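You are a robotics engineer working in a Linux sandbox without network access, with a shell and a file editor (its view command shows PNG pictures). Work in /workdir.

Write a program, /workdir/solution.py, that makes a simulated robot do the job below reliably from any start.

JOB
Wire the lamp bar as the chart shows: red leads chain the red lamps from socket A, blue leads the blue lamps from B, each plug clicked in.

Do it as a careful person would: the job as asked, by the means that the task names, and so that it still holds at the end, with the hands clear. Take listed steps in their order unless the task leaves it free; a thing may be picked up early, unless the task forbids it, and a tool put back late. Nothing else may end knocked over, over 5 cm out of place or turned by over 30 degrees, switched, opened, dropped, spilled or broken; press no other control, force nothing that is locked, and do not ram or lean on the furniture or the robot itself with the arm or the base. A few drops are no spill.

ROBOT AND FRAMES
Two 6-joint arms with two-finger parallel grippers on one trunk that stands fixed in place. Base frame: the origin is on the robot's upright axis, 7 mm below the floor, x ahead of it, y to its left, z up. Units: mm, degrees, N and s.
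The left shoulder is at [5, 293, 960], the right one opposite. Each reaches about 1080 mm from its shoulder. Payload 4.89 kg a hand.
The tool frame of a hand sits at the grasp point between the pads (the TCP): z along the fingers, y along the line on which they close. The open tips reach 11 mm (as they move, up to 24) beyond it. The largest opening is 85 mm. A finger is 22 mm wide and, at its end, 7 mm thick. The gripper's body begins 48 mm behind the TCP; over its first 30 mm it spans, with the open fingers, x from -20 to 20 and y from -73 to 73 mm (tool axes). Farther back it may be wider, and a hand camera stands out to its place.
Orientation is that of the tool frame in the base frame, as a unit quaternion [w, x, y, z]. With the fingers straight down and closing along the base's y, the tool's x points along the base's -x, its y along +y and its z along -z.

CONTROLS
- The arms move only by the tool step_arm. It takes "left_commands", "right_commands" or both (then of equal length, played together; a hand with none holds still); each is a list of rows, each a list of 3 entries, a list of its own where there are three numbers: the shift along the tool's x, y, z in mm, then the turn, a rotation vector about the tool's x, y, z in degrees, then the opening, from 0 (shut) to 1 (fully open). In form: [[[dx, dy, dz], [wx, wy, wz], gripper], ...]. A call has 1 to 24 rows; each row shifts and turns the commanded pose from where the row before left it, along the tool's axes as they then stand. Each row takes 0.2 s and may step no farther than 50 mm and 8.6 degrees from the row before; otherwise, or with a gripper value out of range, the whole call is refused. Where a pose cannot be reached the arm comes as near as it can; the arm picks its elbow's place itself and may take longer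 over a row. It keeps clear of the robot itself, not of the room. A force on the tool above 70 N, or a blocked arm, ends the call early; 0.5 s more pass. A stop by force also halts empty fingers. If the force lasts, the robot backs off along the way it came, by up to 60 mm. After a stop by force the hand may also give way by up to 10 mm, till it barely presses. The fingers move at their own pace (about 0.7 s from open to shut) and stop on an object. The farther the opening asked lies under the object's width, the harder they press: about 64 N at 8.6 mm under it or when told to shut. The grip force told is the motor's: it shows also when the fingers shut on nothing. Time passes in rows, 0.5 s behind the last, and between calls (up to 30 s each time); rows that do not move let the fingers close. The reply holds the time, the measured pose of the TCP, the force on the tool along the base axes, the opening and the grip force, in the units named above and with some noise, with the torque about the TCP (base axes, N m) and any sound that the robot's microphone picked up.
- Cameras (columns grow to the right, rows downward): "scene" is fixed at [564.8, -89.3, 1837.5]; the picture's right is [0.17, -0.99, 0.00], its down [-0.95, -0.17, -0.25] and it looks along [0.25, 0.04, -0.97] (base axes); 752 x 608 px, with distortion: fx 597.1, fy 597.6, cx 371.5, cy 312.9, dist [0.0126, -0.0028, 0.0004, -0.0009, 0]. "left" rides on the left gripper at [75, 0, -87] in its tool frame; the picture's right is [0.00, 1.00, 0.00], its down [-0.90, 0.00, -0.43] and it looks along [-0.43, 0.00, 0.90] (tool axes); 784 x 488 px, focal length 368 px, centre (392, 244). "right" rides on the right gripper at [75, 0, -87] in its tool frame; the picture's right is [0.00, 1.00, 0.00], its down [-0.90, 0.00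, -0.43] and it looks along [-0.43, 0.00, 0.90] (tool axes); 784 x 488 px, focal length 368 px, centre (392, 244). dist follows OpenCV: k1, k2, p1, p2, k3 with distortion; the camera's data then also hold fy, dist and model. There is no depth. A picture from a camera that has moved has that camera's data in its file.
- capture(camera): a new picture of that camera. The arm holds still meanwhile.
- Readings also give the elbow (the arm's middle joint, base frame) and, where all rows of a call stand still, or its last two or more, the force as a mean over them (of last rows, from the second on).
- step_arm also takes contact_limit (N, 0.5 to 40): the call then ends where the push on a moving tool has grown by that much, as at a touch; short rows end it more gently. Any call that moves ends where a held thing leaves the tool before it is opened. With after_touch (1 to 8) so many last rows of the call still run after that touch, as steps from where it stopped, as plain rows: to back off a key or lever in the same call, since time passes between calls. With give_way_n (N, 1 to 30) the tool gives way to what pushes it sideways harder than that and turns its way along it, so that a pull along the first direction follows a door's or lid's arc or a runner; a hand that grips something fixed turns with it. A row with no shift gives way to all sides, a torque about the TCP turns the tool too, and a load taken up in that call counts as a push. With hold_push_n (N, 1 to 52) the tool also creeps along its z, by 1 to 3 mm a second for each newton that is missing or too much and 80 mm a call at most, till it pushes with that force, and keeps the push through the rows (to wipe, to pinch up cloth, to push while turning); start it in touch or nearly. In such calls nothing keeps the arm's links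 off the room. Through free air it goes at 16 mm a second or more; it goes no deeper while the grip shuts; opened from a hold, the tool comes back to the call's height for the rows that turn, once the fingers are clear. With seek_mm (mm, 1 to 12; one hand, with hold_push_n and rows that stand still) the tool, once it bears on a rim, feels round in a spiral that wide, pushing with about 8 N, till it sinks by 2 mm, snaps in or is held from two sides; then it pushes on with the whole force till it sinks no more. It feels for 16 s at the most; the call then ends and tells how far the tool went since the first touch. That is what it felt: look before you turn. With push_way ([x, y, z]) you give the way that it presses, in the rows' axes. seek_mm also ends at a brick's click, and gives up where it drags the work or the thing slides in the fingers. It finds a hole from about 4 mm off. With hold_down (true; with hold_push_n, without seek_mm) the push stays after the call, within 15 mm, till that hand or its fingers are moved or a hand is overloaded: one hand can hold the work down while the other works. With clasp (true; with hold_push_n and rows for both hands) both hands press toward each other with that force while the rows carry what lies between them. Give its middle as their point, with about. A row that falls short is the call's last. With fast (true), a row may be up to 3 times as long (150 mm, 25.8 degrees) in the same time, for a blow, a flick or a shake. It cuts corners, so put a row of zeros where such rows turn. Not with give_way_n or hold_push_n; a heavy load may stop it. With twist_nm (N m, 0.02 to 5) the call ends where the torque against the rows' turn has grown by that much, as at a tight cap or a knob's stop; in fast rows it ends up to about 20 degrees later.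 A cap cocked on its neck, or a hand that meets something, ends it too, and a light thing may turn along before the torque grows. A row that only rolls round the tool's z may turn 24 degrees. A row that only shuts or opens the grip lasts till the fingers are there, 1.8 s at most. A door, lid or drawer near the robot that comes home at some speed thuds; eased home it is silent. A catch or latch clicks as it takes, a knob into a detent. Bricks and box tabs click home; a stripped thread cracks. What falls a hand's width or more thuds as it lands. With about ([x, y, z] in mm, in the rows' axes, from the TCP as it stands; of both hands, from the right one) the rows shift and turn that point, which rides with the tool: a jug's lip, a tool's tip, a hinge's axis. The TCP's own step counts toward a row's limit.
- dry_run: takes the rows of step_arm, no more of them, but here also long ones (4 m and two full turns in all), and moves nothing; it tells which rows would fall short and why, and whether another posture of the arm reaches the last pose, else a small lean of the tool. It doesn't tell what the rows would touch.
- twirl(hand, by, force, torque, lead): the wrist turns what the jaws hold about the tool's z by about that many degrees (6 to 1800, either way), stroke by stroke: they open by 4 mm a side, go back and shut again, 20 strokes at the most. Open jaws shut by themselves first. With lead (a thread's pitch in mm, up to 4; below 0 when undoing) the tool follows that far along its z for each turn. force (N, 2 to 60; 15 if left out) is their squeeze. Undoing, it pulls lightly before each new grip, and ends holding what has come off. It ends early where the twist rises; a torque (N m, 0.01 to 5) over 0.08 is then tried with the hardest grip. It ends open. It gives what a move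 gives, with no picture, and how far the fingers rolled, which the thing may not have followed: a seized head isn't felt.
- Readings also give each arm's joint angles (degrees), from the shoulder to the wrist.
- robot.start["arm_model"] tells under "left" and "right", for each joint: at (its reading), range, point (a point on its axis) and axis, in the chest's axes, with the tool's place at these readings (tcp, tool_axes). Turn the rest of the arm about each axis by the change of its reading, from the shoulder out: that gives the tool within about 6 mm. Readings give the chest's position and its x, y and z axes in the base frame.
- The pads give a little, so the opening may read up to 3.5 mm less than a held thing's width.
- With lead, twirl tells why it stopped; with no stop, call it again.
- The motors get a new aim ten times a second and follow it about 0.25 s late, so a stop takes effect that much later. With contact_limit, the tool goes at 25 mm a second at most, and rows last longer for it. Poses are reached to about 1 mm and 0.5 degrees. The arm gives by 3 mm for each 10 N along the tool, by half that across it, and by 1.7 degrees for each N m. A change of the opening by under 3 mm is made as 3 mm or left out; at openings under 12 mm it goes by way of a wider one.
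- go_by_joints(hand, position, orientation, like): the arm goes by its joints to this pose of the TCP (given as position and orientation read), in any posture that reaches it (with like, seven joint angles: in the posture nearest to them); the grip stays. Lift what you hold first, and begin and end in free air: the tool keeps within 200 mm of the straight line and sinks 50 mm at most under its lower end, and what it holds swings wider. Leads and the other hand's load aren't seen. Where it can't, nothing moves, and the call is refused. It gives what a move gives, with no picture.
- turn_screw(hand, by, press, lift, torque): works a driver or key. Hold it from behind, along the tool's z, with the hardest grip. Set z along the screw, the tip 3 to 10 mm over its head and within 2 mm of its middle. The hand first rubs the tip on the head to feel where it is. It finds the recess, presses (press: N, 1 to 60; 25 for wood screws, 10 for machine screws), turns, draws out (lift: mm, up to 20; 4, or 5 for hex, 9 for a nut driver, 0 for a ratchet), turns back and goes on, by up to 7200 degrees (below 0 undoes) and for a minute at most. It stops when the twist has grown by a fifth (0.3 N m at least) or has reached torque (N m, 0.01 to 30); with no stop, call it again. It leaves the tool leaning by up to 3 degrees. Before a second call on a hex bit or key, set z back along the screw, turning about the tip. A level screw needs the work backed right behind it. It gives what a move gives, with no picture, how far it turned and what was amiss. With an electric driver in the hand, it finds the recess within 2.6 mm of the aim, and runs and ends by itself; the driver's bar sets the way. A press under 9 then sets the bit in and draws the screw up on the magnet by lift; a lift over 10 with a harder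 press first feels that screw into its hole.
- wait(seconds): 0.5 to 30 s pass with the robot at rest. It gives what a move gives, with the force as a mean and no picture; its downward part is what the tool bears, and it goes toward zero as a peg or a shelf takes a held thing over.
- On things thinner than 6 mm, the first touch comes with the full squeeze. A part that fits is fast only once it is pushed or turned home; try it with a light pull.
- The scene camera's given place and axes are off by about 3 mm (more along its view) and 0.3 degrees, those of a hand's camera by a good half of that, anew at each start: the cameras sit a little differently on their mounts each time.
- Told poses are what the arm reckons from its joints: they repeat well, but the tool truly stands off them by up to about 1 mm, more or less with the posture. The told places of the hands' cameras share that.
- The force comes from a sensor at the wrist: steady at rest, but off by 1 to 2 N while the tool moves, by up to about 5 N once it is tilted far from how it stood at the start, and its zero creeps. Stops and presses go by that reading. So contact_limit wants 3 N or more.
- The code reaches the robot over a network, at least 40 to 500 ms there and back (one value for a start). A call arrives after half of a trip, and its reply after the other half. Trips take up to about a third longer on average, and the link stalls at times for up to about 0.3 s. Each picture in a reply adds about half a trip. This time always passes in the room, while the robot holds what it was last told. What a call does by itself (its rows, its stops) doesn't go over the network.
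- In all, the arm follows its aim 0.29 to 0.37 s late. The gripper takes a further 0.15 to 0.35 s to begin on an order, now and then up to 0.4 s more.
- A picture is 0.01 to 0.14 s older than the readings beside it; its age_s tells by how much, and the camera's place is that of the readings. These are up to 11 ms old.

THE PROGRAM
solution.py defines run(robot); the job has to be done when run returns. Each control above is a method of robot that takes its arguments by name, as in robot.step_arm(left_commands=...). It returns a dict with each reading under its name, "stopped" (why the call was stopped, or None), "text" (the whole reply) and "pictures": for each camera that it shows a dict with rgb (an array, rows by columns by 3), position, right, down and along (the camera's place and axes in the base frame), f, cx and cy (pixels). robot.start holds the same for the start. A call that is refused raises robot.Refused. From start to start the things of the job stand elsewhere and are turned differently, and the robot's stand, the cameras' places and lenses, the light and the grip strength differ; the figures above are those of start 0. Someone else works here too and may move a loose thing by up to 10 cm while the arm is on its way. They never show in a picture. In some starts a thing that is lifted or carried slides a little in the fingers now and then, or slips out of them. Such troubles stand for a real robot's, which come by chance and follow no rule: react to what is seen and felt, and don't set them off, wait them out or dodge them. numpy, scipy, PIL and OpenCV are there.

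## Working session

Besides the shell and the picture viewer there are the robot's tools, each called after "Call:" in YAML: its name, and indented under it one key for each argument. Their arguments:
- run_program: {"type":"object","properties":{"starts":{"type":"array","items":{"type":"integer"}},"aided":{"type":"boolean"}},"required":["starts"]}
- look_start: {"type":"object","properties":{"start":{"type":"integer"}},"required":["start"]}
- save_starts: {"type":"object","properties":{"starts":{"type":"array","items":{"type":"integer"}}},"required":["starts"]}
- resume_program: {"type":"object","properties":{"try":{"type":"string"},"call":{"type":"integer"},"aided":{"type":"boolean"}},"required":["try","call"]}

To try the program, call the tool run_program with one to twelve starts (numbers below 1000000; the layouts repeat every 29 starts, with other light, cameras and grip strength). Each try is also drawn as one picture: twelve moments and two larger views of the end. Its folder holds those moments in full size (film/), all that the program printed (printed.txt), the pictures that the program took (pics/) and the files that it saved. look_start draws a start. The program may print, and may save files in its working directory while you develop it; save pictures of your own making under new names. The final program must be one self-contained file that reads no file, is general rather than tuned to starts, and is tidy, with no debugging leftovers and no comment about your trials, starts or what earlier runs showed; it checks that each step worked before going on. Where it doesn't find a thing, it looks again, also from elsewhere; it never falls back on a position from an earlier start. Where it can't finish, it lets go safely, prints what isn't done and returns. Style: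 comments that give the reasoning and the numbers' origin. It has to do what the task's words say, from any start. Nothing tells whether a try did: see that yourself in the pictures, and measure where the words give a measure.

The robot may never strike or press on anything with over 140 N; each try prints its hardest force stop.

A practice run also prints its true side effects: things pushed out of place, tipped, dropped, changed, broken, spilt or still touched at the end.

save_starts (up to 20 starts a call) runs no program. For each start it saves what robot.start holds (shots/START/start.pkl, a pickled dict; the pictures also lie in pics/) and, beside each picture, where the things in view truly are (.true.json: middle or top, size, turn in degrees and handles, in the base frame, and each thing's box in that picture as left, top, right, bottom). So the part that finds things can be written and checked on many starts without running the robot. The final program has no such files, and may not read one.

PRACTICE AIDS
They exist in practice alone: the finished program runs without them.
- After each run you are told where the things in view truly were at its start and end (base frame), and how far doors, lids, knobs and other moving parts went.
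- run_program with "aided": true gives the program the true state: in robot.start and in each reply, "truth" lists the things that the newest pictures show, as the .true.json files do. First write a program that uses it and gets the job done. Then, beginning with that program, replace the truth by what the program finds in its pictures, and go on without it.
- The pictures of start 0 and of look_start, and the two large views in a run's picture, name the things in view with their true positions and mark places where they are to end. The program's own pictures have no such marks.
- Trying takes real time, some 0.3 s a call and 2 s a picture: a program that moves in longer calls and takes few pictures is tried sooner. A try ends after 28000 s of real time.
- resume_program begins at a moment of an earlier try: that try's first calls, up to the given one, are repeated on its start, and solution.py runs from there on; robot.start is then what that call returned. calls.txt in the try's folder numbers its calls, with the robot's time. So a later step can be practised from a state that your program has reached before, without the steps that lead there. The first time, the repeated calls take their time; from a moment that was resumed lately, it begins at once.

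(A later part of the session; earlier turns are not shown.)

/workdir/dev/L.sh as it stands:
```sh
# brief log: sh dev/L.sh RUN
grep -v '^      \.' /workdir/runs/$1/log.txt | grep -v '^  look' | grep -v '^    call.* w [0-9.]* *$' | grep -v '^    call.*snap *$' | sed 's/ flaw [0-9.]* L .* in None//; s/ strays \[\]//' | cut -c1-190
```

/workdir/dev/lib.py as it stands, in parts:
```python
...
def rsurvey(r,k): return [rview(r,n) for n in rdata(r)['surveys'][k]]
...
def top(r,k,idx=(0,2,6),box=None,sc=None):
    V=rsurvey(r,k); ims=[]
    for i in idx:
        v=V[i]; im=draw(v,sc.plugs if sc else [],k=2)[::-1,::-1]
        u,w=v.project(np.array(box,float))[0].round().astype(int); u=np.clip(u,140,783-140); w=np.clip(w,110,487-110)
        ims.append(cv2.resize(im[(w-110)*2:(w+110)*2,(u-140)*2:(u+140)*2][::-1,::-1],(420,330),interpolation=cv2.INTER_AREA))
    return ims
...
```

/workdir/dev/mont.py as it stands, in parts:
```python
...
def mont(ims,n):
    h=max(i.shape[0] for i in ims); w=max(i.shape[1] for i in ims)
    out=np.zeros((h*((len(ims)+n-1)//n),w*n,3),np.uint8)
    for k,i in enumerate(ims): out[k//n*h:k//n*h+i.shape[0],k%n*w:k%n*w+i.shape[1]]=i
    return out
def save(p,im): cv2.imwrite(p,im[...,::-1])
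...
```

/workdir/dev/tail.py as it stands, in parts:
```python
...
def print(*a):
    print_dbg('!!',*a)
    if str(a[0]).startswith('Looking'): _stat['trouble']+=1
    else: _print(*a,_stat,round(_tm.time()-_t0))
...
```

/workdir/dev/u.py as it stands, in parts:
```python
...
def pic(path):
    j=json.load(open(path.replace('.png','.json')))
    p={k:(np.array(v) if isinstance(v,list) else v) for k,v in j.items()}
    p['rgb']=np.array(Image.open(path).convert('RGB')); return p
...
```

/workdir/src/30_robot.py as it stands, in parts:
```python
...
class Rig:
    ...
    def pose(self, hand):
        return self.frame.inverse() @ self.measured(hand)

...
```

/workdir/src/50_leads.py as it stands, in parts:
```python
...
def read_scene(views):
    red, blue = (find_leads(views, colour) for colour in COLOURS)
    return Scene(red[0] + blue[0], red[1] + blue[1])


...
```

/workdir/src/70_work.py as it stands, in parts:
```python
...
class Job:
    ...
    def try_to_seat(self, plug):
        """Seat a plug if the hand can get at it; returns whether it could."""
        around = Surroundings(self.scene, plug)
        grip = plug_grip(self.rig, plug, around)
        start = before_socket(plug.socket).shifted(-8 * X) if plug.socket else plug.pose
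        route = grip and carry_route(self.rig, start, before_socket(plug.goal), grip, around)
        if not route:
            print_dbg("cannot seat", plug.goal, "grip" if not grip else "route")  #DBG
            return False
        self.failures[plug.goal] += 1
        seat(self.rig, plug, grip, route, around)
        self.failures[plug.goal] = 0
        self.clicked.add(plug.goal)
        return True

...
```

View /workdir/v/a.png

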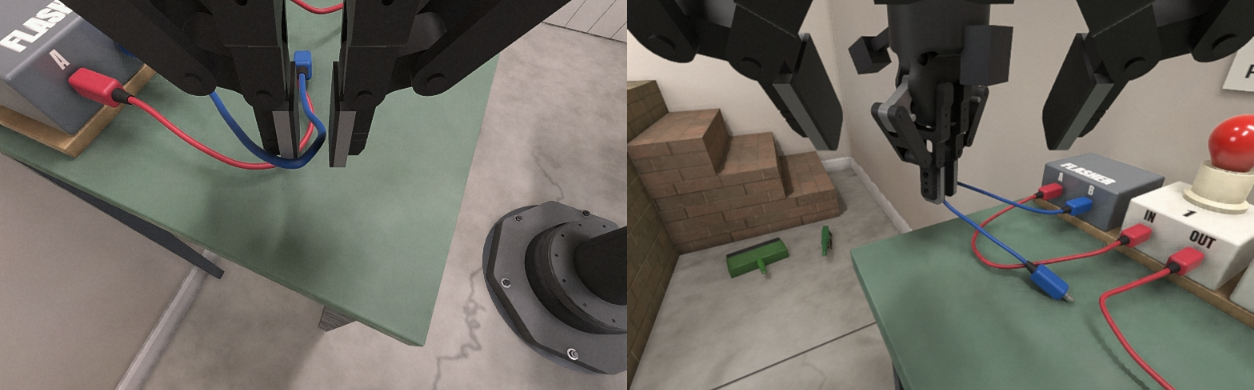

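```bash
cd /workdir/dev && python3 - <<'E'
from lib import *
F=sorted(glob.glob('/workdir/runs/011_start28/pics/*.png'))
A=[pic(f)['rgb'][::-1,::-1] for f in F[-4:]]
c=lambda a,x,y,r:cv2.resize(a[y-r:y+r,x-r:x+r],(310,310),interpolation=cv2.INTER_CUBIC)
save('/workdir/v/a.png',mont([c(A[0],370,160,80),c(A[1],400,220,55),c(A[2],340,160,140),c(A[3],420,240,110)],4))
E
cd ..; for s in 1 3 4 5 6 21; do echo == $s; sh dev/L.sh 010_start$s | grep -B2 '^!! Look' | grep -v '^--' | cut -c1-150; done
```

```text
== 1
SURVEY 2 views 8 plugs 12 leads 6 flaw 1.33 link 17 alt 999
SEAT blue [-65.6, -104.0, 7.0] yaw 26 pit 0 goal B left 24 [-5.5, 0.0, 19.7] lean 10 h 36.0
!! Looking again: the left hand fell short of its goal
SURVEY 4 views 8 plugs 12 leads 6 flaw 1.87 link 45 alt 999
SEAT red  [-81.1, -223.5, 7.0] yaw 2 pit 0 goal 1 OUT left 24 [-5.5, 0.0, 19.7] lean 10 h 51.0
!! Looking again: the left hand fell short of its goal
    call 157 237.5 left [-15.4, -295.2, 55.3] F [-0.7, 0.5, 0.9] w 14.0  stopped in row 2 (left hand): the force on the tool changed by as much as was
    call 158 238.6 left [-15.4, -295.2, 55.2] F [-0.2, 0.1, 0.4] w 14.0  stopped in row 2 (left hand): the force on the tool changed by as much as was
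!! Looking again: the left hand fell short of its goal
inhand [ 0.4  0.3 -0.9] [-0.1 -0.2  0.3] 0.06
pressed 3 IN True 52.0 sunk 8.1 off [14.1 -0.5  0.7]
!! Looking again: the left hand fell short of its goal
SURVEY 9 views 8 plugs 12 leads 6 flaw 1.83 link 42 alt 999
SEAT red  [-122.8, -3.6, 7.0] yaw 28 pit 0 goal A left 24 [-5.5, 0.0, 19.7] lean 10 h 36.0
!! Looking again: the left hand fell short of its goal
    call 286 437.8 left [-15.5, -105.0, 55.0] F [-0.2, 0.2, -0.4] w 14.0  stopped in row 2 (left hand): the force on the tool changed by as much as wa
    call 287 438.9 left [-15.5, -105.0, 54.9] F [-0.4, -0.3, 0.6] w 14.0  stopped in row 2 (left hand): the force on the tool changed by as much as wa
!! Looking again: the left hand fell short of its goal
SURVEY 16 views 8 plugs 12 leads 6 flaw 0.68 link 13 alt 999
SEAT blue [-49.7, -576.7, 7.0] yaw 9 pit 0 goal 4 OUT right 24 [-5.5, 0.0, 19.7] lean 10 h 56.0
!! Looking again: the left hand fell short of its goal
hover [ 0.3 -0.1 -0.1] [0.2 0.6 0.7] 0.17
    call 431 674.5 right [-22.0, -431.7, 61.4] F [-0.6, -0.3, 0.2] w 14.0  stopped in row 18 (right hand): the force on the tool changed by as much as
!! Looking again: stopped in row 18 (right hand): the force on the tool changed by as much as was asked; the commanded pose now lies on the row's line
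FREE blue [-69.5, -416.8, 10.3] yaw 44 pit -12 goal 4 OUT True
SLIDE left 14.0 [ -69. -416.   28.] [ -79. -433.   28.]
!! Looking again: the right hand fell short of its goal
== 3
inhand [ 0.4  0.  -0. ] [0.1 1.2 0.7] 0.08
pressed B False 52.0 sunk 4.1 off [13.3  0.1  0.5]
!! Looking again: the left hand fell short of its goal
inhand [ 0.9 -0.3 -0.7] [0.1 1.5 0.3] 0.13
pressed 1 OUT False 52.0 sunk 3.8 off [13.   0.1  0.1]
!! Looking again: the left hand fell short of its goal
hover [ 1.1 -0.5 -0. ] [-3.7  0.4 -1.1] 0.1
    call 339 577.0 right [-107.9, -305.5, 36.4] F [-0.0, -0.1, 1.5] w 19.2  stopped in row 5 (right hand): the force on the tool changed by as much as
!! Looking again: the fingers met something 8 mm above the grip
hover [ 0.5  0.3 -0.1] [ 3.4  0.5 -0.7] 0.1
    call 382 647.6 right [-125.3, -573.6, 40.0] F [-0.1, -0.1, 1.8] w 24.0  stopped in row 5 (right hand): the force on the tool changed by as much as
!! Looking again: the fingers met something 13 mm above the grip
== 4
SURVEY 7 views 8 plugs 12 leads 6 flaw 0.68 link 9 alt 999
SEAT red  [-53.0, -12.4, 7.0] yaw 29 pit 0 goal A left 22 [-2.5, 2.0, 19.7] lean 10 h 36.0
!! Looking again: the left hand fell short of its goal
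== 5
pressed B False 52.0 sunk 0.7 off [ 6.6 -0.   1. ]
    call 138 228.9 left [-65.4, -42.2, 27.0] F [-0.3, -0.2, 1.2] w 14.0  stopped in row 4 (left hand): the force on the tool changed by as much as was
!! Looking again: the left hand fell short of its goal
inhand [-0.1  0.2  0.2] [-0.1  2.3  0.6] 0.12
pressed 2 OUT False 52.0 sunk 4.8 off [12.6  0.2  0.7]
!! Looking again: the right hand fell short of its goal
SLIDE left 4.0 [-142. -161.   25.] [-197. -161.   25.]
    call 427 726.0 left [-141.0, -161.9, 24.6] F [-0.4, 0.4, 0.3] w 12.8  stopped in row 6 (left hand): the force on the tool changed by as much as wa
!! Looking again: the jaws closed to 0.0 mm instead of 4.0
== 6
SURVEY 1 views 8 plugs 12 leads 6 flaw 0.77 link 10 alt 8
SEAT red  [-125.2, -502.9, 7.0] yaw -77 pit 0 goal 5 IN right 24 [-5.5, 0.0, 19.7] lean 10 h 36.0
!! Looking again: the right hand fell short of its goal
hover [ 0.8 -0.3 -0. ] [ 2.2  0.4 -0.6] 0.11
    call 122 230.9 left [-80.0, -144.2, 39.0] F [0.1, 0.4, -0.7] w 24.4  stopped in row 5 (left hand): the force on the tool changed by as much as was
!! Looking again: the fingers met something 12 mm above the grip
hover [ 0.1  0.5 -0.1] [-0.8  0.4 -1.7] 0.1
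    call 219 426.4 left [-116.9, -233.4, 38.3] F [-0.0, 0.8, 0.2] w 24.8  stopped in row 5 (left hand): the force on the tool changed by as much as wa
!! Looking again: the fingers met something 11 mm above the grip
SURVEY 10 views 8 plugs 12 leads 6 flaw 0.65 link 10 alt 999
SEAT red  [-38.8, -269.6, 7.0] yaw -34 pit 0 goal 3 IN left 24 [-5.5, 0.0, 19.7] lean 10 h 36.0
!! Looking again: the right hand fell short of its goal
    call 286 558.6 left [-15.8, -295.1, 55.6] F [-0.8, 0.4, 0.9] w 14.1  stopped in row 2 (left hand): the force on the tool changed by as much as was
    call 287 560.0 left [-15.8, -295.1, 55.6] F [-0.1, 0.1, 0.3] w 14.1  stopped in row 2 (left hand): the force on the tool changed by as much as was
!! Looking again: the left hand fell short of its goal
SURVEY 13 views 8 plugs 12 leads 6 flaw 0.62 link 10 alt 999
SEAT blue [-110.0, -610.1, 7.0] yaw -85 pit 0 goal 6 IN right 24 [-5.5, 0.0, 19.7] lean 10 h 36.0
!! Looking again: the right hand fell short of its goal
SLIDE right 4.0 [-143. -373.   25.] [-198. -278.   25.]
    call 378 742.0 right [-134.1, -373.4, 28.4] F [-0.6, -0.6, 2.8] w 13.2  stopped in row 6 (right hand): the force on the tool changed by as much as
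!! Looking again: the fingers met something 3 mm above the grip
== 21
FREE red  [-48.4, -224.5, 7.0] yaw -13 pit 0 goal 3 IN True
SLIDE left 4.0 [-125. -204.   25.] [-165. -273.   25.]
!! Looking again: the right hand fell short of its goal
```

View /workdir/v/a.png

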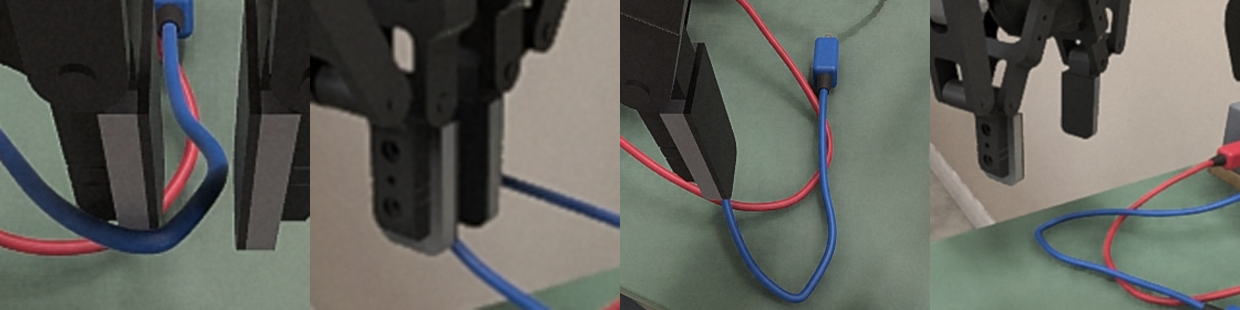

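```bash
cd /workdir; G(){ grep -v '^      \.' runs/010_start$1/log.txt | grep -B$3 -A$4 -m1 "$2" | cut -c1-120; echo; }; G 3 'pressed B False' 6 5; G 1 'call 157' 8 1; G 5 'pressed B False' 6 3;  G 5 'pressed 2 OUT False' 6 3; G 1 'call 431' 6 4; G 1 'SEAT blue .-65.6' 0 4; grep -h '^pressed' runs/010_*/log.txt | sed 's/pressed //; s/ sunk//; s/ off//; s/  */ /g' | paste - - - -
```

```text
inhand [ 0.4  0.  -0. ] [0.1 1.2 0.7] 0.08
    call 57 87.5 left [-20.4, -42.0, 56.8] F [-3.0, -0.4, -0.2] w 13.9   
    call 58 89.8 left [-17.4, -41.9, 56.0] F [-6.0, 1.2, -1.8] w 13.9   
    call 59 91.8 left [-14.2, -41.9, 56.3] F [-18.8, 1.3, -1.6] w 13.9   
    call 60 93.8 left [-13.9, -41.9, 56.5] F [-33.2, 1.2, -1.0] w 13.9   
    call 61 95.9 left [-13.3, -41.9, 56.7] F [-52.3, -0.1, -0.2] w 13.9   
pressed B False 52.0 sunk 4.1 off [13.3  0.1  0.5]
    call 62 98.4 left [-14.3, -41.8, 55.9] F [-10.4, 0.3, -2.6] w 13.9   
    call 63 101.0 left [-50.9, -42.1, 56.6] F [-0.3, -0.5, -0.1] w 13.9   
    call 64 102.9 left [-51.0, -42.8, 28.1] F [-0.3, -0.1, 0.1] w 13.9   
    call 65 104.9 left [-51.0, -42.7, 28.2] F [-0.4, -0.2, 0.1] w 24.5   
    call 66 106.6 left [-61.3, -42.0, 82.2] F [-0.2, -0.4, -0.5] w 24.5   

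inhand [ 1.3  0.2 -0.4] [0.2 2.2 0.1] 0.1
    call 151 226.0 left [-26.5, -295.5, 54.8] F [-0.5, 0.5, -0.2] w 14.0   
    call 152 228.0 left [-21.2, -295.8, 54.3] F [-5.9, 1.8, 0.6] w 14.0   
    call 153 229.9 left [-20.9, -295.9, 54.6] F [-20.2, 3.0, 3.3] w 14.0   
    call 154 231.9 left [-14.7, -295.4, 55.4] F [-28.4, 4.3, 6.3] w 14.0   
    call 155 233.9 left [-14.3, -295.3, 55.9] F [-52.1, 7.8, 10.6] w 14.0   
pressed 3 IN False 52.0 sunk 6.9 off [12.1 -0.3  0.7]
    call 156 236.2 left [-15.1, -295.3, 55.4] F [-7.8, 1.8, 2.4] w 14.0   
    call 157 237.5 left [-15.4, -295.2, 55.3] F [-0.7, 0.5, 0.9] w 14.0  stopped in row 2 (left hand): the force on the 
    call 158 238.6 left [-15.4, -295.2, 55.2] F [-0.2, 0.1, 0.4] w 14.0  stopped in row 2 (left hand): the force on the 

  look 57
inhand [0.6 0.5 1.6] [-0.3 -0.3  0.4] 0.18
    call 132 216.5 left [-36.0, -42.1, 53.8] F [-0.5, -0.5, -0.1] w 14.0   
    call 133 218.5 left [-29.7, -42.1, 54.7] F [-9.6, 1.0, 1.9] w 14.0   
    call 134 220.4 left [-29.3, -42.0, 55.2] F [-19.8, 2.3, 5.5] w 14.0   
    call 135 222.4 left [-29.0, -42.0, 55.7] F [-35.0, 2.9, 9.0] w 14.0   
pressed B False 52.0 sunk 0.7 off [ 6.6 -0.   1. ]
    call 136 224.2 left [-24.7, -42.2, 55.7] F [8.8, 0.2, 1.2] w 14.0   
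    call 137 226.7 left [-65.6, -41.8, 54.4] F [0.3, -0.4, -0.4] w 14.0   
    call 138 228.9 left [-65.4, -42.2, 27.0] F [-0.3, -0.2, 1.2] w 14.0  stopped in row 4 (left hand): the force on the 

inhand [-0.1  0.2  0.2] [-0.1  2.3  0.6] 0.12
    call 261 433.0 right [-27.0, -242.2, 55.4] F [0.2, -0.8, -0.6] w 14.0   
    call 262 435.0 right [-18.9, -242.2, 55.1] F [-4.0, 0.2, -1.0] w 14.0   
    call 263 437.0 right [-14.9, -241.9, 55.3] F [-20.4, -5.0, 2.6] w 14.0   
    call 264 439.0 right [-14.6, -241.9, 55.4] F [-36.7, -7.5, 5.8] w 14.0   
    call 265 441.0 right [-14.1, -241.8, 55.8] F [-53.9, -10.4, 7.5] w 14.0   
pressed 2 OUT False 52.0 sunk 4.8 off [12.6  0.2  0.7]
    call 266 443.4 right [-15.0, -242.1, 55.0] F [-8.7, -1.2, 0.3] w 14.0   
    call 267 446.9 right [-50.2, -271.6, 54.5] F [0.9, -0.7, -0.1] w 14.0   
    call 268 448.8 right [-49.4, -272.3, 26.8] F [0.2, -0.8, 0.1] w 14.0   

SEAT blue [-49.5, -576.5, 7.0] yaw 8 pit 0 flaw 0.54 L 267 link 8 alt 999 in None goal 4 OUT right 24 [-5.5, 0.0, 19.7] 
    call 427 659.8 right [-57.0, -578.3, 81.0] F [0.3, -0.2, 0.3] w 24.8   
  look 176
hover [ 0.3 -0.1 -0.1] [0.2 0.6 0.7] 0.17
    call 429 663.0 right [-46.6, -577.1, 27.3] F [-0.1, -0.5, 0.6] w 24.8   
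    call 430 664.8 right [-46.6, -577.2, 27.3] F [-0.2, -0.4, 0.7] w 14.0   
    call 431 674.5 right [-22.0, -431.7, 61.4] F [-0.6, -0.3, 0.2] w 14.0  stopped in row 18 (right hand): the force on 
    call 432 676.7 right [-53.4, -431.3, 61.4] F [0.6, -0.4, -0.3] w 14.0   
    call 433 678.8 right [-52.6, -431.2, 28.9] F [-0.2, -0.2, 0.3] w 14.0   
    call 434 680.8 right [-52.7, -431.3, 28.8] F [0.2, -0.2, 0.3] w 23.5   
    call 435 682.3 right [-64.9, -432.0, 82.0] F [0.0, 0.0, -0.2] w 23.5   

SEAT blue [-65.6, -104.0, 7.0] yaw 26 pit 0 flaw 0.51 L 266 link 10 alt 999 in None goal B left 24 [-5.5, 0.0, 19.7] lea
    call 61 87.4 left [-71.3, -110.5, 78.6] F [-0.6, 0.5, 0.2] w 24.0   
    call 62 89.0 left [-81.7, -114.7, 132.6] F [-0.6, 0.3, -0.5] w 24.0   
    call 63 90.1 left [-82.0, -114.4, 200.1] F [-0.8, 0.6, -0.1] w 24.0   
!! Looking again: the left hand fell short of its goal

2 IN True 52.0 8.2 [14.3 -0.2 0.4]	B True 52.0 7.6 [14.2 -0.3 0.2]	1 OUT True 52.0 8.1 [13.9 -0.3 0.9]	3 IN False 52.0 6.9 [12.1 -0.3 0.7]
3 IN True 52.0 8.1 [14.1 -0.5 0.7]	2 OUT True 52.0 8.2 [14.5 -0.3 0. ]	A True 52.0 7.7 [14.1 -0.2 0.4]	1 IN False 52.0 5.8 [11.7 -0.3 0.6]
1 IN True 52.0 9.5 [16. -0.1 0.8]	5 IN False 52.0 0.3 [ 5. 0.5 -2.4]	5 IN True 52.0 7.2 [13.9 0.2 -3.4]	3 OUT True 52.0 8.3 [14.7 -0.1 0.6]
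4 IN True 52.0 8.2 [14. -0.3 0.2]	6 IN True 52.0 7.6 [14.5 0.4 0.2]	4 OUT True 52.0 7.4 [14.3 0.3 0.3]	3 IN True 52.0 7.9 [13.9 0.2 0.4]
1 OUT True 52.0 8.0 [14.5 0.3 -0. ]	B True 35.0 5.5 [13.2 0.2 0.2]	2 IN True 52.0 6.7 [14.1 0.3 -0. ]	1 IN True 52.0 7.9 [14.4 0.4 0.4]
A True 52.0 7.6 [14.8 -0.1 0.5]	2 OUT True 52.0 7.9 [13.7 0.5 0.2]	4 IN True 52.0 8.3 [15.1 0.1 0.2]	3 OUT True 52.0 7.8 [14.6 0.1 -0. ]
5 IN True 52.0 7.7 [15.3 0. 0.2]	6 IN True 52.0 8.2 [13.9 0. 0.2]	4 OUT True 52.0 8.4 [15.8 -0.1 0.4]	3 OUT True 52.0 9.4 [14.5 0.6 0. ]
2 IN True 52.0 7.9 [15.3 -0.3 0.2]	1 IN True 52.0 7.8 [14.4 -0.3 -0.1]	A True 52.0 7.6 [14.9 -0.2 0.8]	B True 35.0 6.6 [14.9 -0.2 0. ]
2 OUT True 35.0 5.3 [12.6 -0.4 -1.7]	1 OUT True 52.0 8.0 [14.7 -0.1 -0.1]	5 IN True 52.0 8.6 [15. 0.3 1.2]	4 IN True 52.0 8.7 [14.9 0.2 0.2]
3 IN True 52.0 8.0 [14.7 -0.4 -0.1]	4 OUT True 35.0 6.4 [13.7 0.2 -0. ]	6 IN True 52.0 8.4 [14.4 0.5 -0.2]	3 OUT True 52.0 7.0 [14.9 1.5 1.4]
5 IN True 52.0 8.1 [14.5 1.1 0.6]	A True 52.0 7.7 [15.8 -0.2 0.1]	1 OUT True 52.0 7.9 [14.7 0. 0.6]	3 IN True 35.0 5.9 [13.9 -0.5 0.3]
2 OUT True 35.0 5.8 [12.5 0.1 -1.3]	4 IN True 52.0 6.3 [14.9 1. 0.3]	4 OUT True 35.0 6.3 [13.3 0.8 0.3]	6 IN True 35.0 5.9 [13.7 1.2 -0. ]
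1 IN True 52.0 9.6 [15. -0.3 0.5]	B True 52.0 7.7 [15.5 -0.3 -0. ]	B True 52.0 8.7 [15.4 0.3 0.7]	2 IN True 35.0 7.2 [12.8 -0.6 -0.2]
2 IN True 35.0 5.7 [14. 0.1 0.1]	B False 52.0 4.1 [13.3 0.1 0.5]	B True 35.0 6.1 [15. 0.1 -0. ]	1 OUT False 52.0 3.8 [13. 0.1 0.1]
1 IN True 35.0 6.9 [14.2 0.4 -0.1]	A True 35.0 7.5 [14.2 -0.1 -0.1]	1 OUT True 35.0 8.3 [13.1 -0. -0.2]	3 IN True 35.0 8.4 [14.4 0.4 0. ]
2 OUT True 52.0 9.7 [14.6 0.4 -0.1]	4 IN True 35.0 6.0 [14.1 0.2 0. ]	5 IN True 35.0 5.9 [13.8 0.1 0.1]	4 OUT True 35.0 6.3 [12.7 0.1 -0.3]
3 OUT True 35.0 5.8 [15.5 0.4 0.1]	6 IN True 35.0 5.1 [14.1 0.4 0. ]	3 OUT True 52.0 8.2 [13.9 0.2 0.2]	B True 52.0 8.2 [14.9 -0.3 0.6]
4 OUT True 35.0 6.4 [13.4 0.3 -0.2]	5 IN True 52.0 8.2 [14.5 0.2 0.1]	6 IN True 52.0 7.4 [14.5 0.2 -0.3]	2 IN True 52.0 8.0 [14.2 -0.2 0.1]
1 IN True 52.0 7.7 [13.8 0.1 0.7]	A True 52.0 8.3 [14.1 -0.3 0.2]	3 IN True 35.0 7.7 [13.8 0.3 -0.4]	1 OUT True 52.0 8.3 [14.7 -0.4 0.2]
4 IN True 52.0 7.3 [14.4 0.2 -0.2]	2 OUT True 52.0 7.7 [14.4 0.3 -0.1]	3 OUT True 35.0 6.1 [14.1 0.4 0.2]	5 IN True 35.0 5.0 [13.4 -0.1 0.1]
4 OUT True 35.0 4.4 [12.8 0.2 -0.5]	6 IN True 35.0 5.3 [14.3 0. -0.2]	B False 52.0 0.7 [ 6.6 -0. 1. ]	B True 35.0 7.0 [13.1 -0.4 0.1]
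2 IN True 35.0 6.0 [13.4 -0.3 -1.1]	1 IN True 35.0 7.3 [14.2 -0.5 -0.4]	A True 35.0 8.0 [13.7 -0.2 0.1]	2 OUT False 52.0 4.8 [12.6 0.2 0.7]
2 OUT True 35.0 4.9 [13.9 0.1 -1.3]	4 IN True 35.0 6.2 [13.5 0.4 0.2]	3 IN True 35.0 6.5 [14.5 0.2 0.3]	1 OUT True 35.0 6.6 [13.3 -0.4 0.6]
3 OUT True 52.0 7.6 [14.4 0.7 0.5]	5 IN True 52.0 7.9 [14.2 0.8 -0. ]	B True 52.0 7.9 [14.2 -0.2 -0.1]	2 IN True 52.0 8.1 [13.6 -0.1 0.6]
1 IN True 52.0 7.6 [13.8 -0.2 0.7]	A True 52.0 8.2 [14.7 -0.4 0.4]	1 OUT True 52.0 8.2 [14.5 -0.5 0.6]	3 IN False 52.0 6.2 [12.3 -0.3 0.5]
4 OUT False 52.0 0.3 [ 5.2 -1.3 -1.7]	4 OUT True 52.0 6.7 [13.5 0.3 -3. ]	6 IN True 52.0 7.5 [13.4 0.4 1.2]	2 OUT True 52.0 8.7 [14. 0. 1.1]
4 IN True 52.0 7.6 [13.9 0.3 0.4]	3 IN True 52.0 9.2 [14.6 -0.3 0.4]		
```

```bash
cd /workdir/dev && for s in 2 4 5 6 21; do echo == $s; sh L.sh 010_start$s | grep '^SEAT\|^FREE\|^shift\|^cannot\|^!!\|views 1' | sed 's/ pit 0//; s/ \[[-0-9., ]*\] lean.*//; s/cannot seat/no/' | awk '/^no/{printf "%s; ",$0; next} /^shift/{printf "%s ",$0; next} {print}' | cut -c1-170; done
```

```text
== 2
SEAT red  [-67.3, -198.2, 7.0] yaw -5 goal 3 IN left 24
SEAT red  [-80.0, -195.4, 7.0] yaw 33 goal 1 OUT left 24
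SEAT blue [-117.0, -98.8, 7.0] yaw 6 goal B left 22
SEAT blue [-106.4, -121.5, 7.0] yaw -39 goal 2 IN left 24
SEAT red  [-138.6, -49.2, 7.0] yaw 1 goal 1 IN left 24
SEAT red  [-59.3, -1.5, 7.0] yaw 41 goal A left 24
SEAT blue [-80.0, -342.5, 7.0] yaw -54 goal 2 OUT left 24
SEAT blue [-122.4, -386.5, 7.0] yaw -67 goal 4 IN right 24
SEAT red  [-77.7, -444.0, 7.0] yaw 24 goal 3 OUT right 24
SEAT red  [-22.4, -483.8, 7.0] yaw -25 goal 5 IN right 24
no 4 OUT grip; SEAT blue [-122.8, -546.4, 7.0] yaw -49 goal 6 IN right 24
no 4 OUT grip; shift 13.7 [-136. -466.   10.] [240. 140.   0.] FREE blue [-63.7, -499.6, 13.9] yaw -41 pit -22 goal 4 OUT True
no 4 OUT grip; shift 45.2 [-236. -601.   25.] [340. 140.   0.] FREE blue [-265.9, -580.9, -40.0] yaw -147 pit -84 goal 4 OUT True
SEAT blue [-188.3, -531.4, 7.0] yaw 92 goal 4 OUT right 24
!! All six leads are wired and clicked in.
== 4
SEAT red  [-65.3, -462.4, 7.0] yaw -25 goal 3 OUT right 24
SEAT blue [-81.7, -107.5, 7.0] yaw -8 goal B left 19
SEAT blue [-117.8, -585.4, 7.0] yaw 4 goal 4 OUT right 24
SEAT red  [-86.1, -495.6, 7.0] yaw -52 goal 5 IN right 24
SEAT blue [-112.3, -587.3, 7.0] yaw -62 goal 6 IN right 24
SEAT blue [-78.6, -147.4, 7.0] yaw -33 goal 2 IN left 24
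SEAT red  [-129.4, -7.4, 7.0] yaw -26 goal 1 IN left 24
SEAT red  [-53.0, -12.4, 7.0] yaw 29 goal A left 22
!! Looking again: the left hand fell short of its goal
SEAT red  [-53.5, -12.5, 7.0] yaw 29 goal A left 22
no 4 IN grip; SEAT red  [-64.6, -231.4, 7.0] yaw -34 goal 3 IN right 24
SURVEY 11 views 14 plugs 12 leads 6 flaw 2.06 link 114 alt 999 strays [[-126.0, -322.0, 12.0]]
no 1 OUT grip; no 2 OUT grip; no 4 IN grip; shift 6.4 [-107. -280.    5.] [140.  20.   0.] FREE red  [-53.5, -279.9, 7.0] yaw 3 goal 1 OUT True
SURVEY 13 views 14 plugs 11 leads 5 flaw 0.82 link 11 alt 999
SURVEY 14 views 18 plugs 10 leads 5 flaw 0.57 link 11 alt 999 strays [[-127.0, -323.0, 12.0]]
SEAT red  [-55.8, -269.3, 7.0] yaw 10 goal 1 OUT left 19
no 4 IN grip; no 2 OUT grip; shift 7.9 [-144. -353.   20.] [220.  80.   0.] FREE blue [-103.9, -327.4, 9.8] yaw 29 pit -12 goal 4 IN True
no 4 IN grip; no 2 OUT grip; shift 7.4 [-189. -378.   21.] [220.  20. -35.] FREE blue [-155.5, -365.8, 10.1] yaw 19 pit -18 goal 4 IN True
SEAT blue [-162.8, -397.9, 10.4] yaw -10 pit -16 goal 4 IN right 24
SEAT blue [-143.9, -322.3, 7.0] yaw 81 goal 2 OUT right 24
!! All six leads are wired and clicked in.
== 5
SEAT red  [-80.4, -467.0, 7.0] yaw -39 goal 3 OUT right 24
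SEAT red  [-50.4, -493.7, 7.0] yaw -29 goal 5 IN right 24
no 3 IN grip; no 1 OUT grip; SEAT blue [-104.7, -579.3, 7.0] yaw -9 goal 4 OUT right 24
SEAT blue [-102.8, -587.1, 7.0] yaw -62 goal 6 IN right 24
no 3 IN grip; no 1 OUT grip; SEAT blue [-68.8, -84.4, 7.0] yaw 7 goal B left 24
!! Looking again: the left hand fell short of its goal
no 3 IN grip; no 1 OUT grip; SEAT blue [-58.6, -41.8, 8.5] yaw 0 pit -4 goal B left 24
SEAT blue [-51.1, -142.2, 7.0] yaw -25 goal 2 IN left 24
no 3 IN grip; SEAT red  [-138.2, -23.8, 7.0] yaw 40 goal 1 IN left 24
SEAT red  [-165.5, 9.8, 7.0] yaw 84 goal A left 24
no 3 IN grip; no 1 OUT grip; SEAT blue [-102.1, -314.7, 7.0] yaw 6 goal 2 OUT right 24
!! Looking again: the right hand fell short of its goal
no 3 IN grip; no 1 OUT grip; no 4 IN grip; SEAT blue [-51.2, -271.9, 7.0] yaw -3 goal 2 OUT right 22
no 4 IN grip; no 3 IN grip; no 1 OUT grip; shift 6.4 [-134. -352.    5.] [160.  55.   0.] FREE blue [-97.9, -379.3, 7.0] yaw -36 goal 4 IN True
SEAT blue [-174.0, -367.5, 7.0] yaw -83 goal 4 IN right 24
no 3 IN grip; no 1 OUT grip; shift 12.8 [-153. -276.    2.] [100. 140.   0.] FREE red  [-47.2, -234.7, 7.0] yaw 22 goal 3 IN True
no 3 IN grip; no 1 OUT grip; shift 11.8 [-149. -146.    3.] [240. 110.   0.] FREE red  [-71.5, -152.5, 7.0] yaw -7 goal 3 IN True
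SEAT red  [-123.8, -245.2, 7.0] yaw -8 goal 3 IN right 24
no 1 OUT grip; shift 6.1 [-142. -161.    7.] [180.  55.   0.] FREE red  [-108.3, -145.4, 7.0] yaw 23 goal 1 OUT True
!! Looking again: the jaws closed to 0.0 mm instead of 4.0
no 1 OUT grip; shift 8.2 [-122. -191.    5.] [200.  80. -35.] FREE red  [-98.8, -148.2, 7.0] yaw 64 goal 1 OUT True
SEAT red  [-166.9, -184.7, 7.8] yaw 66 pit 5 goal 1 OUT left 24
!! All six leads are wired and clicked in.
== 6
SEAT red  [-91.0, -463.9, 7.0] yaw -12 goal 3 OUT right 24
SEAT red  [-125.2, -502.9, 7.0] yaw -77 goal 5 IN right 24
!! Looking again: the right hand fell short of its goal
SEAT red  [-125.3, -502.9, 7.0] yaw -76 goal 5 IN right 24
no 2 OUT grip; SEAT blue [-148.6, -85.9, 7.0] yaw 22 goal B left 24
no 2 OUT grip; SEAT blue [-83.3, -150.2, 7.0] yaw -54 goal 2 IN left 24
!! Looking again: the fingers met something 12 mm above the grip
no 2 OUT grip; SEAT blue [-81.6, -149.7, 7.0] yaw -57 goal 2 IN left 24
SEAT red  [-137.8, 3.5, 7.0] yaw -5 goal 1 IN left 24
SEAT red  [-129.7, 39.0, 7.0] yaw 71 goal A left 24
no 2 OUT grip; SEAT red  [-120.2, -228.3, 7.0] yaw 57 goal 1 OUT left 24
!! Looking again: the fingers met something 11 mm above the grip
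no 2 OUT grip; SEAT red  [-119.0, -228.7, 7.0] yaw 57 goal 1 OUT left 24
SEAT red  [-38.8, -269.6, 7.0] yaw -34 goal 3 IN left 24
!! Looking again: the right hand fell short of its goal
SEAT red  [-38.6, -269.5, 7.0] yaw -34 goal 3 IN left 24
!! Looking again: the left hand fell short of its goal
no 2 OUT grip; SEAT blue [-91.1, -613.7, 7.0] yaw -24 goal 4 OUT right 24
SEAT blue [-110.0, -610.1, 7.0] yaw -85 goal 6 IN right 24
!! Looking again: the right hand fell short of its goal
SEAT blue [-109.5, -610.3, 7.0] yaw -85 goal 6 IN right 24
no 2 OUT grip; no 4 IN grip; shift 11.8 [-143. -373.    1.] [120. 110.   0.] FREE blue [-63.6, -389.7, 7.0] yaw -11 goal 2 OUT True
!! Looking again: the fingers met something 3 mm above the grip
no 2 OUT grip; no 4 IN grip; shift 12.9 [-140. -373.    2.] [120. 110.   0.] FREE blue [-63.5, -389.6, 7.0] yaw -12 goal 2 OUT True
SEAT blue [-118.7, -300.4, 7.0] yaw -17 goal 2 OUT left 24
no 4 IN grip; shift 6.1 [-161. -355.    4.] [140.  55.   0.] FREE blue [-115.2, -378.8, 7.0] yaw -23 goal 4 IN True
SEAT blue [-170.0, -354.8, 7.0] yaw -67 goal 4 IN right 24
SEAT red  [-17.3, -294.8, 36.0] yaw -0 pit -2 flaw 0.38 L 265 link 7 alt 999 in 3 IN goal 3 IN left 24
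!! All six leads are wired and clicked in.
== 21
SEAT red  [-157.6, -498.5, 7.0] yaw -41 goal 3 OUT right 22
no 5 IN grip; no 4 OUT grip; SEAT blue [-63.3, -143.3, 7.0] yaw -25 goal 2 IN left 24
no 5 IN grip; SEAT red  [-121.6, -61.6, 7.0] yaw -24 goal 1 IN left 24
SEAT red  [-61.1, 11.5, 8.1] yaw 31 pit -4 goal A left 24
no 5 IN grip; SEAT blue [-95.3, -125.0, 7.0] yaw 29 goal B left 19
SURVEY 6 views 14 plugs 11 leads 5 flaw 0.59 link 8 alt 210 strays [[-81.0, -366.0, 10.0]]
SURVEY 7 views 18 plugs 12 leads 6 flaw 0.95 link 17 alt 999
no 5 IN grip; no 4 OUT grip; SEAT blue [-77.1, -309.3, 7.0] yaw 15 goal 2 OUT left 22
SURVEY 9 views 14 plugs 12 leads 6 flaw 1.05 link 15 alt 999
no 5 IN grip; no 4 OUT grip; SEAT red  [-138.6, -192.3, 7.0] yaw 48 goal 1 OUT left 24
SURVEY 11 views 14 plugs 10 leads 4 flaw 0.59 link 9 alt 999 strays [[-53.0, -375.0, 8.0]]
SURVEY 12 views 18 plugs 11 leads 5 flaw 0.96 link 11 alt 999
no 5 IN grip; no 4 OUT grip; no 6 IN grip; no 3 IN grip; shift 13.3 [ -55. -353.   45.] [200. 140.   0.] FREE red  [-17.1, -293.6, 14.4] yaw 37 pit -28 goal 5 IN True
SEAT red  [-146.9, -350.6, 10.4] yaw 126 pit -10 goal 5 IN right 24
no 3 IN grip; SEAT blue [-54.1, -374.7, 7.0] yaw -43 goal 4 IN right 24
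no 3 IN grip; no 4 OUT grip; no 6 IN grip; shift 8.7 [-125. -204.    2.] [240.  80.   0.] FREE red  [-48.4, -224.5, 7.0] yaw -13 goal 3 IN True
!! Looking again: the right hand fell short of its goal
no 3 IN grip; no 4 OUT grip; no 6 IN grip; shift 8.4 [-101. -211.    4.] [180.  80.   0.] FREE red  [-49.6, -224.4, 7.0] yaw -12 goal 3 IN True
SEAT red  [-141.0, -244.6, 7.0] yaw -52 goal 3 IN left 24
no 4 OUT grip; no 6 IN grip; shift 9.8 [ -66. -635.    3.] [180.  55. -35.] FREE blue [-50.7, -576.2, 7.0] yaw 78 goal 4 OUT True
SEAT blue [-76.4, -590.3, 7.0] yaw 45 goal 4 OUT right 24
SEAT blue [-50.1, -567.4, 7.0] yaw -32 goal 6 IN right 24
!! All six leads are wired and clicked in.
```

```bash
cd /workdir/dev && python3 - <<'E'
from lib import *
ims=[]
for k in (9,11,12): ims+=top('010_start2',k,idx=(3,),box=(-120,-530,10))
for k in (0,1): ims+=top('010_start21',k,idx=(3,),box=(-110,-420,10))
ims+=top('010_start4',11,idx=(2,),box=(-100,-280,10))
save('/workdir/v/a.png',mont(ims,3))
E
```

```text
(no output)
```

View /workdir/v/a.png

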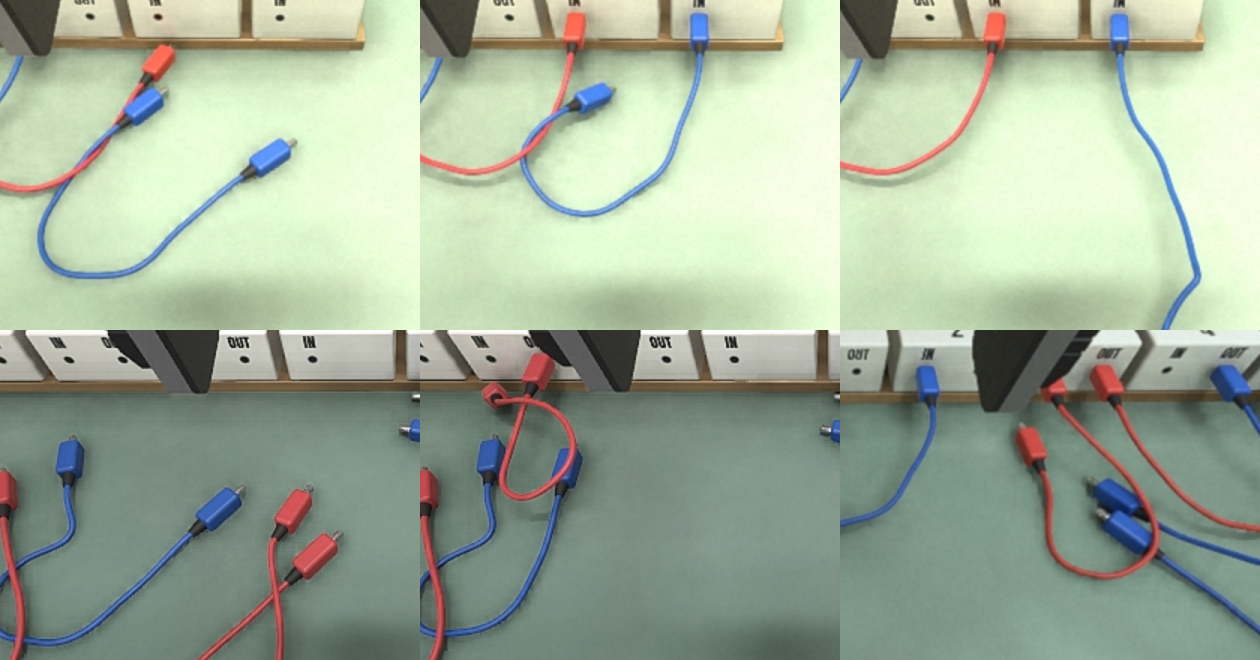

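```bash
cd /workdir/dev && python3 - <<'E'
from lib import *
def crossings(a,b,own):
    out=[]
    D=np.linalg.norm(a[:,None,:2]-b[None,:,:2],axis=2)
    if own: D[np.abs(np.subtract.outer(range(len(a)),range(len(b))))<8]=99
    for i,j in np.argwhere((D<4.5)&(D==ndimage.minimum_filter(D,7))):
        if not own or i<j: out.append((int(i),int(j),a[max(i-2,0):i+3,2].round().tolist(),b[max(j-2,0):j+3,2].round().tolist()))
    return out
for r,k in [('007_start0',0)]+[(f'010_start{s}',int(s==28)) for s in (1,2,3,4,5,6,21,28)]:
    sc=read_scene(rsurvey(r,k))
    for (a,_),(b,_) in itertools.combinations_with_replacement(sc.leads,2):
        for c in crossings(a.cord,b.cord,a is b): print(r,a.colour,a.pose.p.round(),b.colour if a is not b else 'self',c)
E
```

```text
007_start0 red [ -69. -240.    7.] blue (26, 25, [7.0, 7.0, 7.0, 7.0, 7.0], [2.0, 2.0, 2.0, 2.0, 2.0])
007_start0 red [ -69. -240.    7.] blue (33, 33, [7.0, 7.0, 6.0, 5.0, 5.0], [3.0, 3.0, 3.0, 3.0, 3.0])
007_start0 red [-122. -100.    7.] blue (6, 35, [8.0, 7.0, 6.0, 5.0, 5.0], [2.0, 2.0, 3.0, 4.0, 4.0])
007_start0 red [-122. -100.    7.] blue (39, 22, [6.0, 7.0, 7.0, 7.0, 7.0], [3.0, 3.0, 3.0, 3.0, 3.0])
010_start1 red [ -62. -495.    7.] blue (26, 20, [5.0, 5.0, 5.0, 5.0, 5.0], [0.0, 0.0, 0.0, 0.0, 1.0])
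010_start2 red [ -62. -132.    7.] blue (29, 26, [4.0, 4.0, 4.0, 4.0, 4.0], [2.0, 2.0, 2.0, 2.0, 2.0])
010_start2 red [ -78. -444.    7.] blue (22, 13, [5.0, 5.0, 5.0, 5.0, 5.0], [3.0, 4.0, 4.0, 3.0, 2.0])
010_start2 red [ -78. -444.    7.] blue (33, 3, [1.0, 1.0, 1.0, 1.0, 2.0], [7.0, 6.0, 5.0, 4.0, 3.0])
010_start3 red [-125.   15.    7.] blue (23, 25, [3.0, 4.0, 5.0, 6.0, 6.0], [1.0, 0.0, 0.0, 1.0, 2.0])
010_start3 red [-125.   15.    7.] blue (34, 36, [5.0, 5.0, 5.0, 5.0, 5.0], [2.0, 2.0, 2.0, 2.0, 2.0])
010_start4 red [-121. -247.    7.] self (2, 34, [7.0, 7.0, 7.0, 6.0, 4.0], [11.0, 11.0, 11.0, 11.0, 10.0])
010_start4 red [ -95. -498.    7.] blue (15, 21, [1.0, 1.0, 1.0, 1.0, 1.0], [6.0, 6.0, 6.0, 6.0, 5.0])
010_start4 red [ -95. -498.    7.] blue (36, 8, [2.0, 1.0, 1.0, 1.0, 2.0], [5.0, 5.0, 5.0, 5.0, 5.0])
010_start21 red [-158. -499.    7.] self (1, 38, [7.0, 7.0, 6.0, 5.0], [11.0, 10.0, 10.0, 10.0, 10.0])
010_start21 red [-106. -272.    7.] blue (7, 31, [7.0, 7.0, 7.0, 7.0, 7.0], [4.0, 3.0, 2.0, 1.0, 1.0])
010_start21 red [-106. -272.    7.] blue (16, 20, [7.0, 7.0, 7.0, 7.0, 6.0], [5.0, 4.0, 3.0, 3.0, 3.0])
010_start28 blue [-90. -89.   8.] self (0, 40, [11.0, 10.0, 9.0], [11.0, 11.0, 11.0, 12.0, 12.0])
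```

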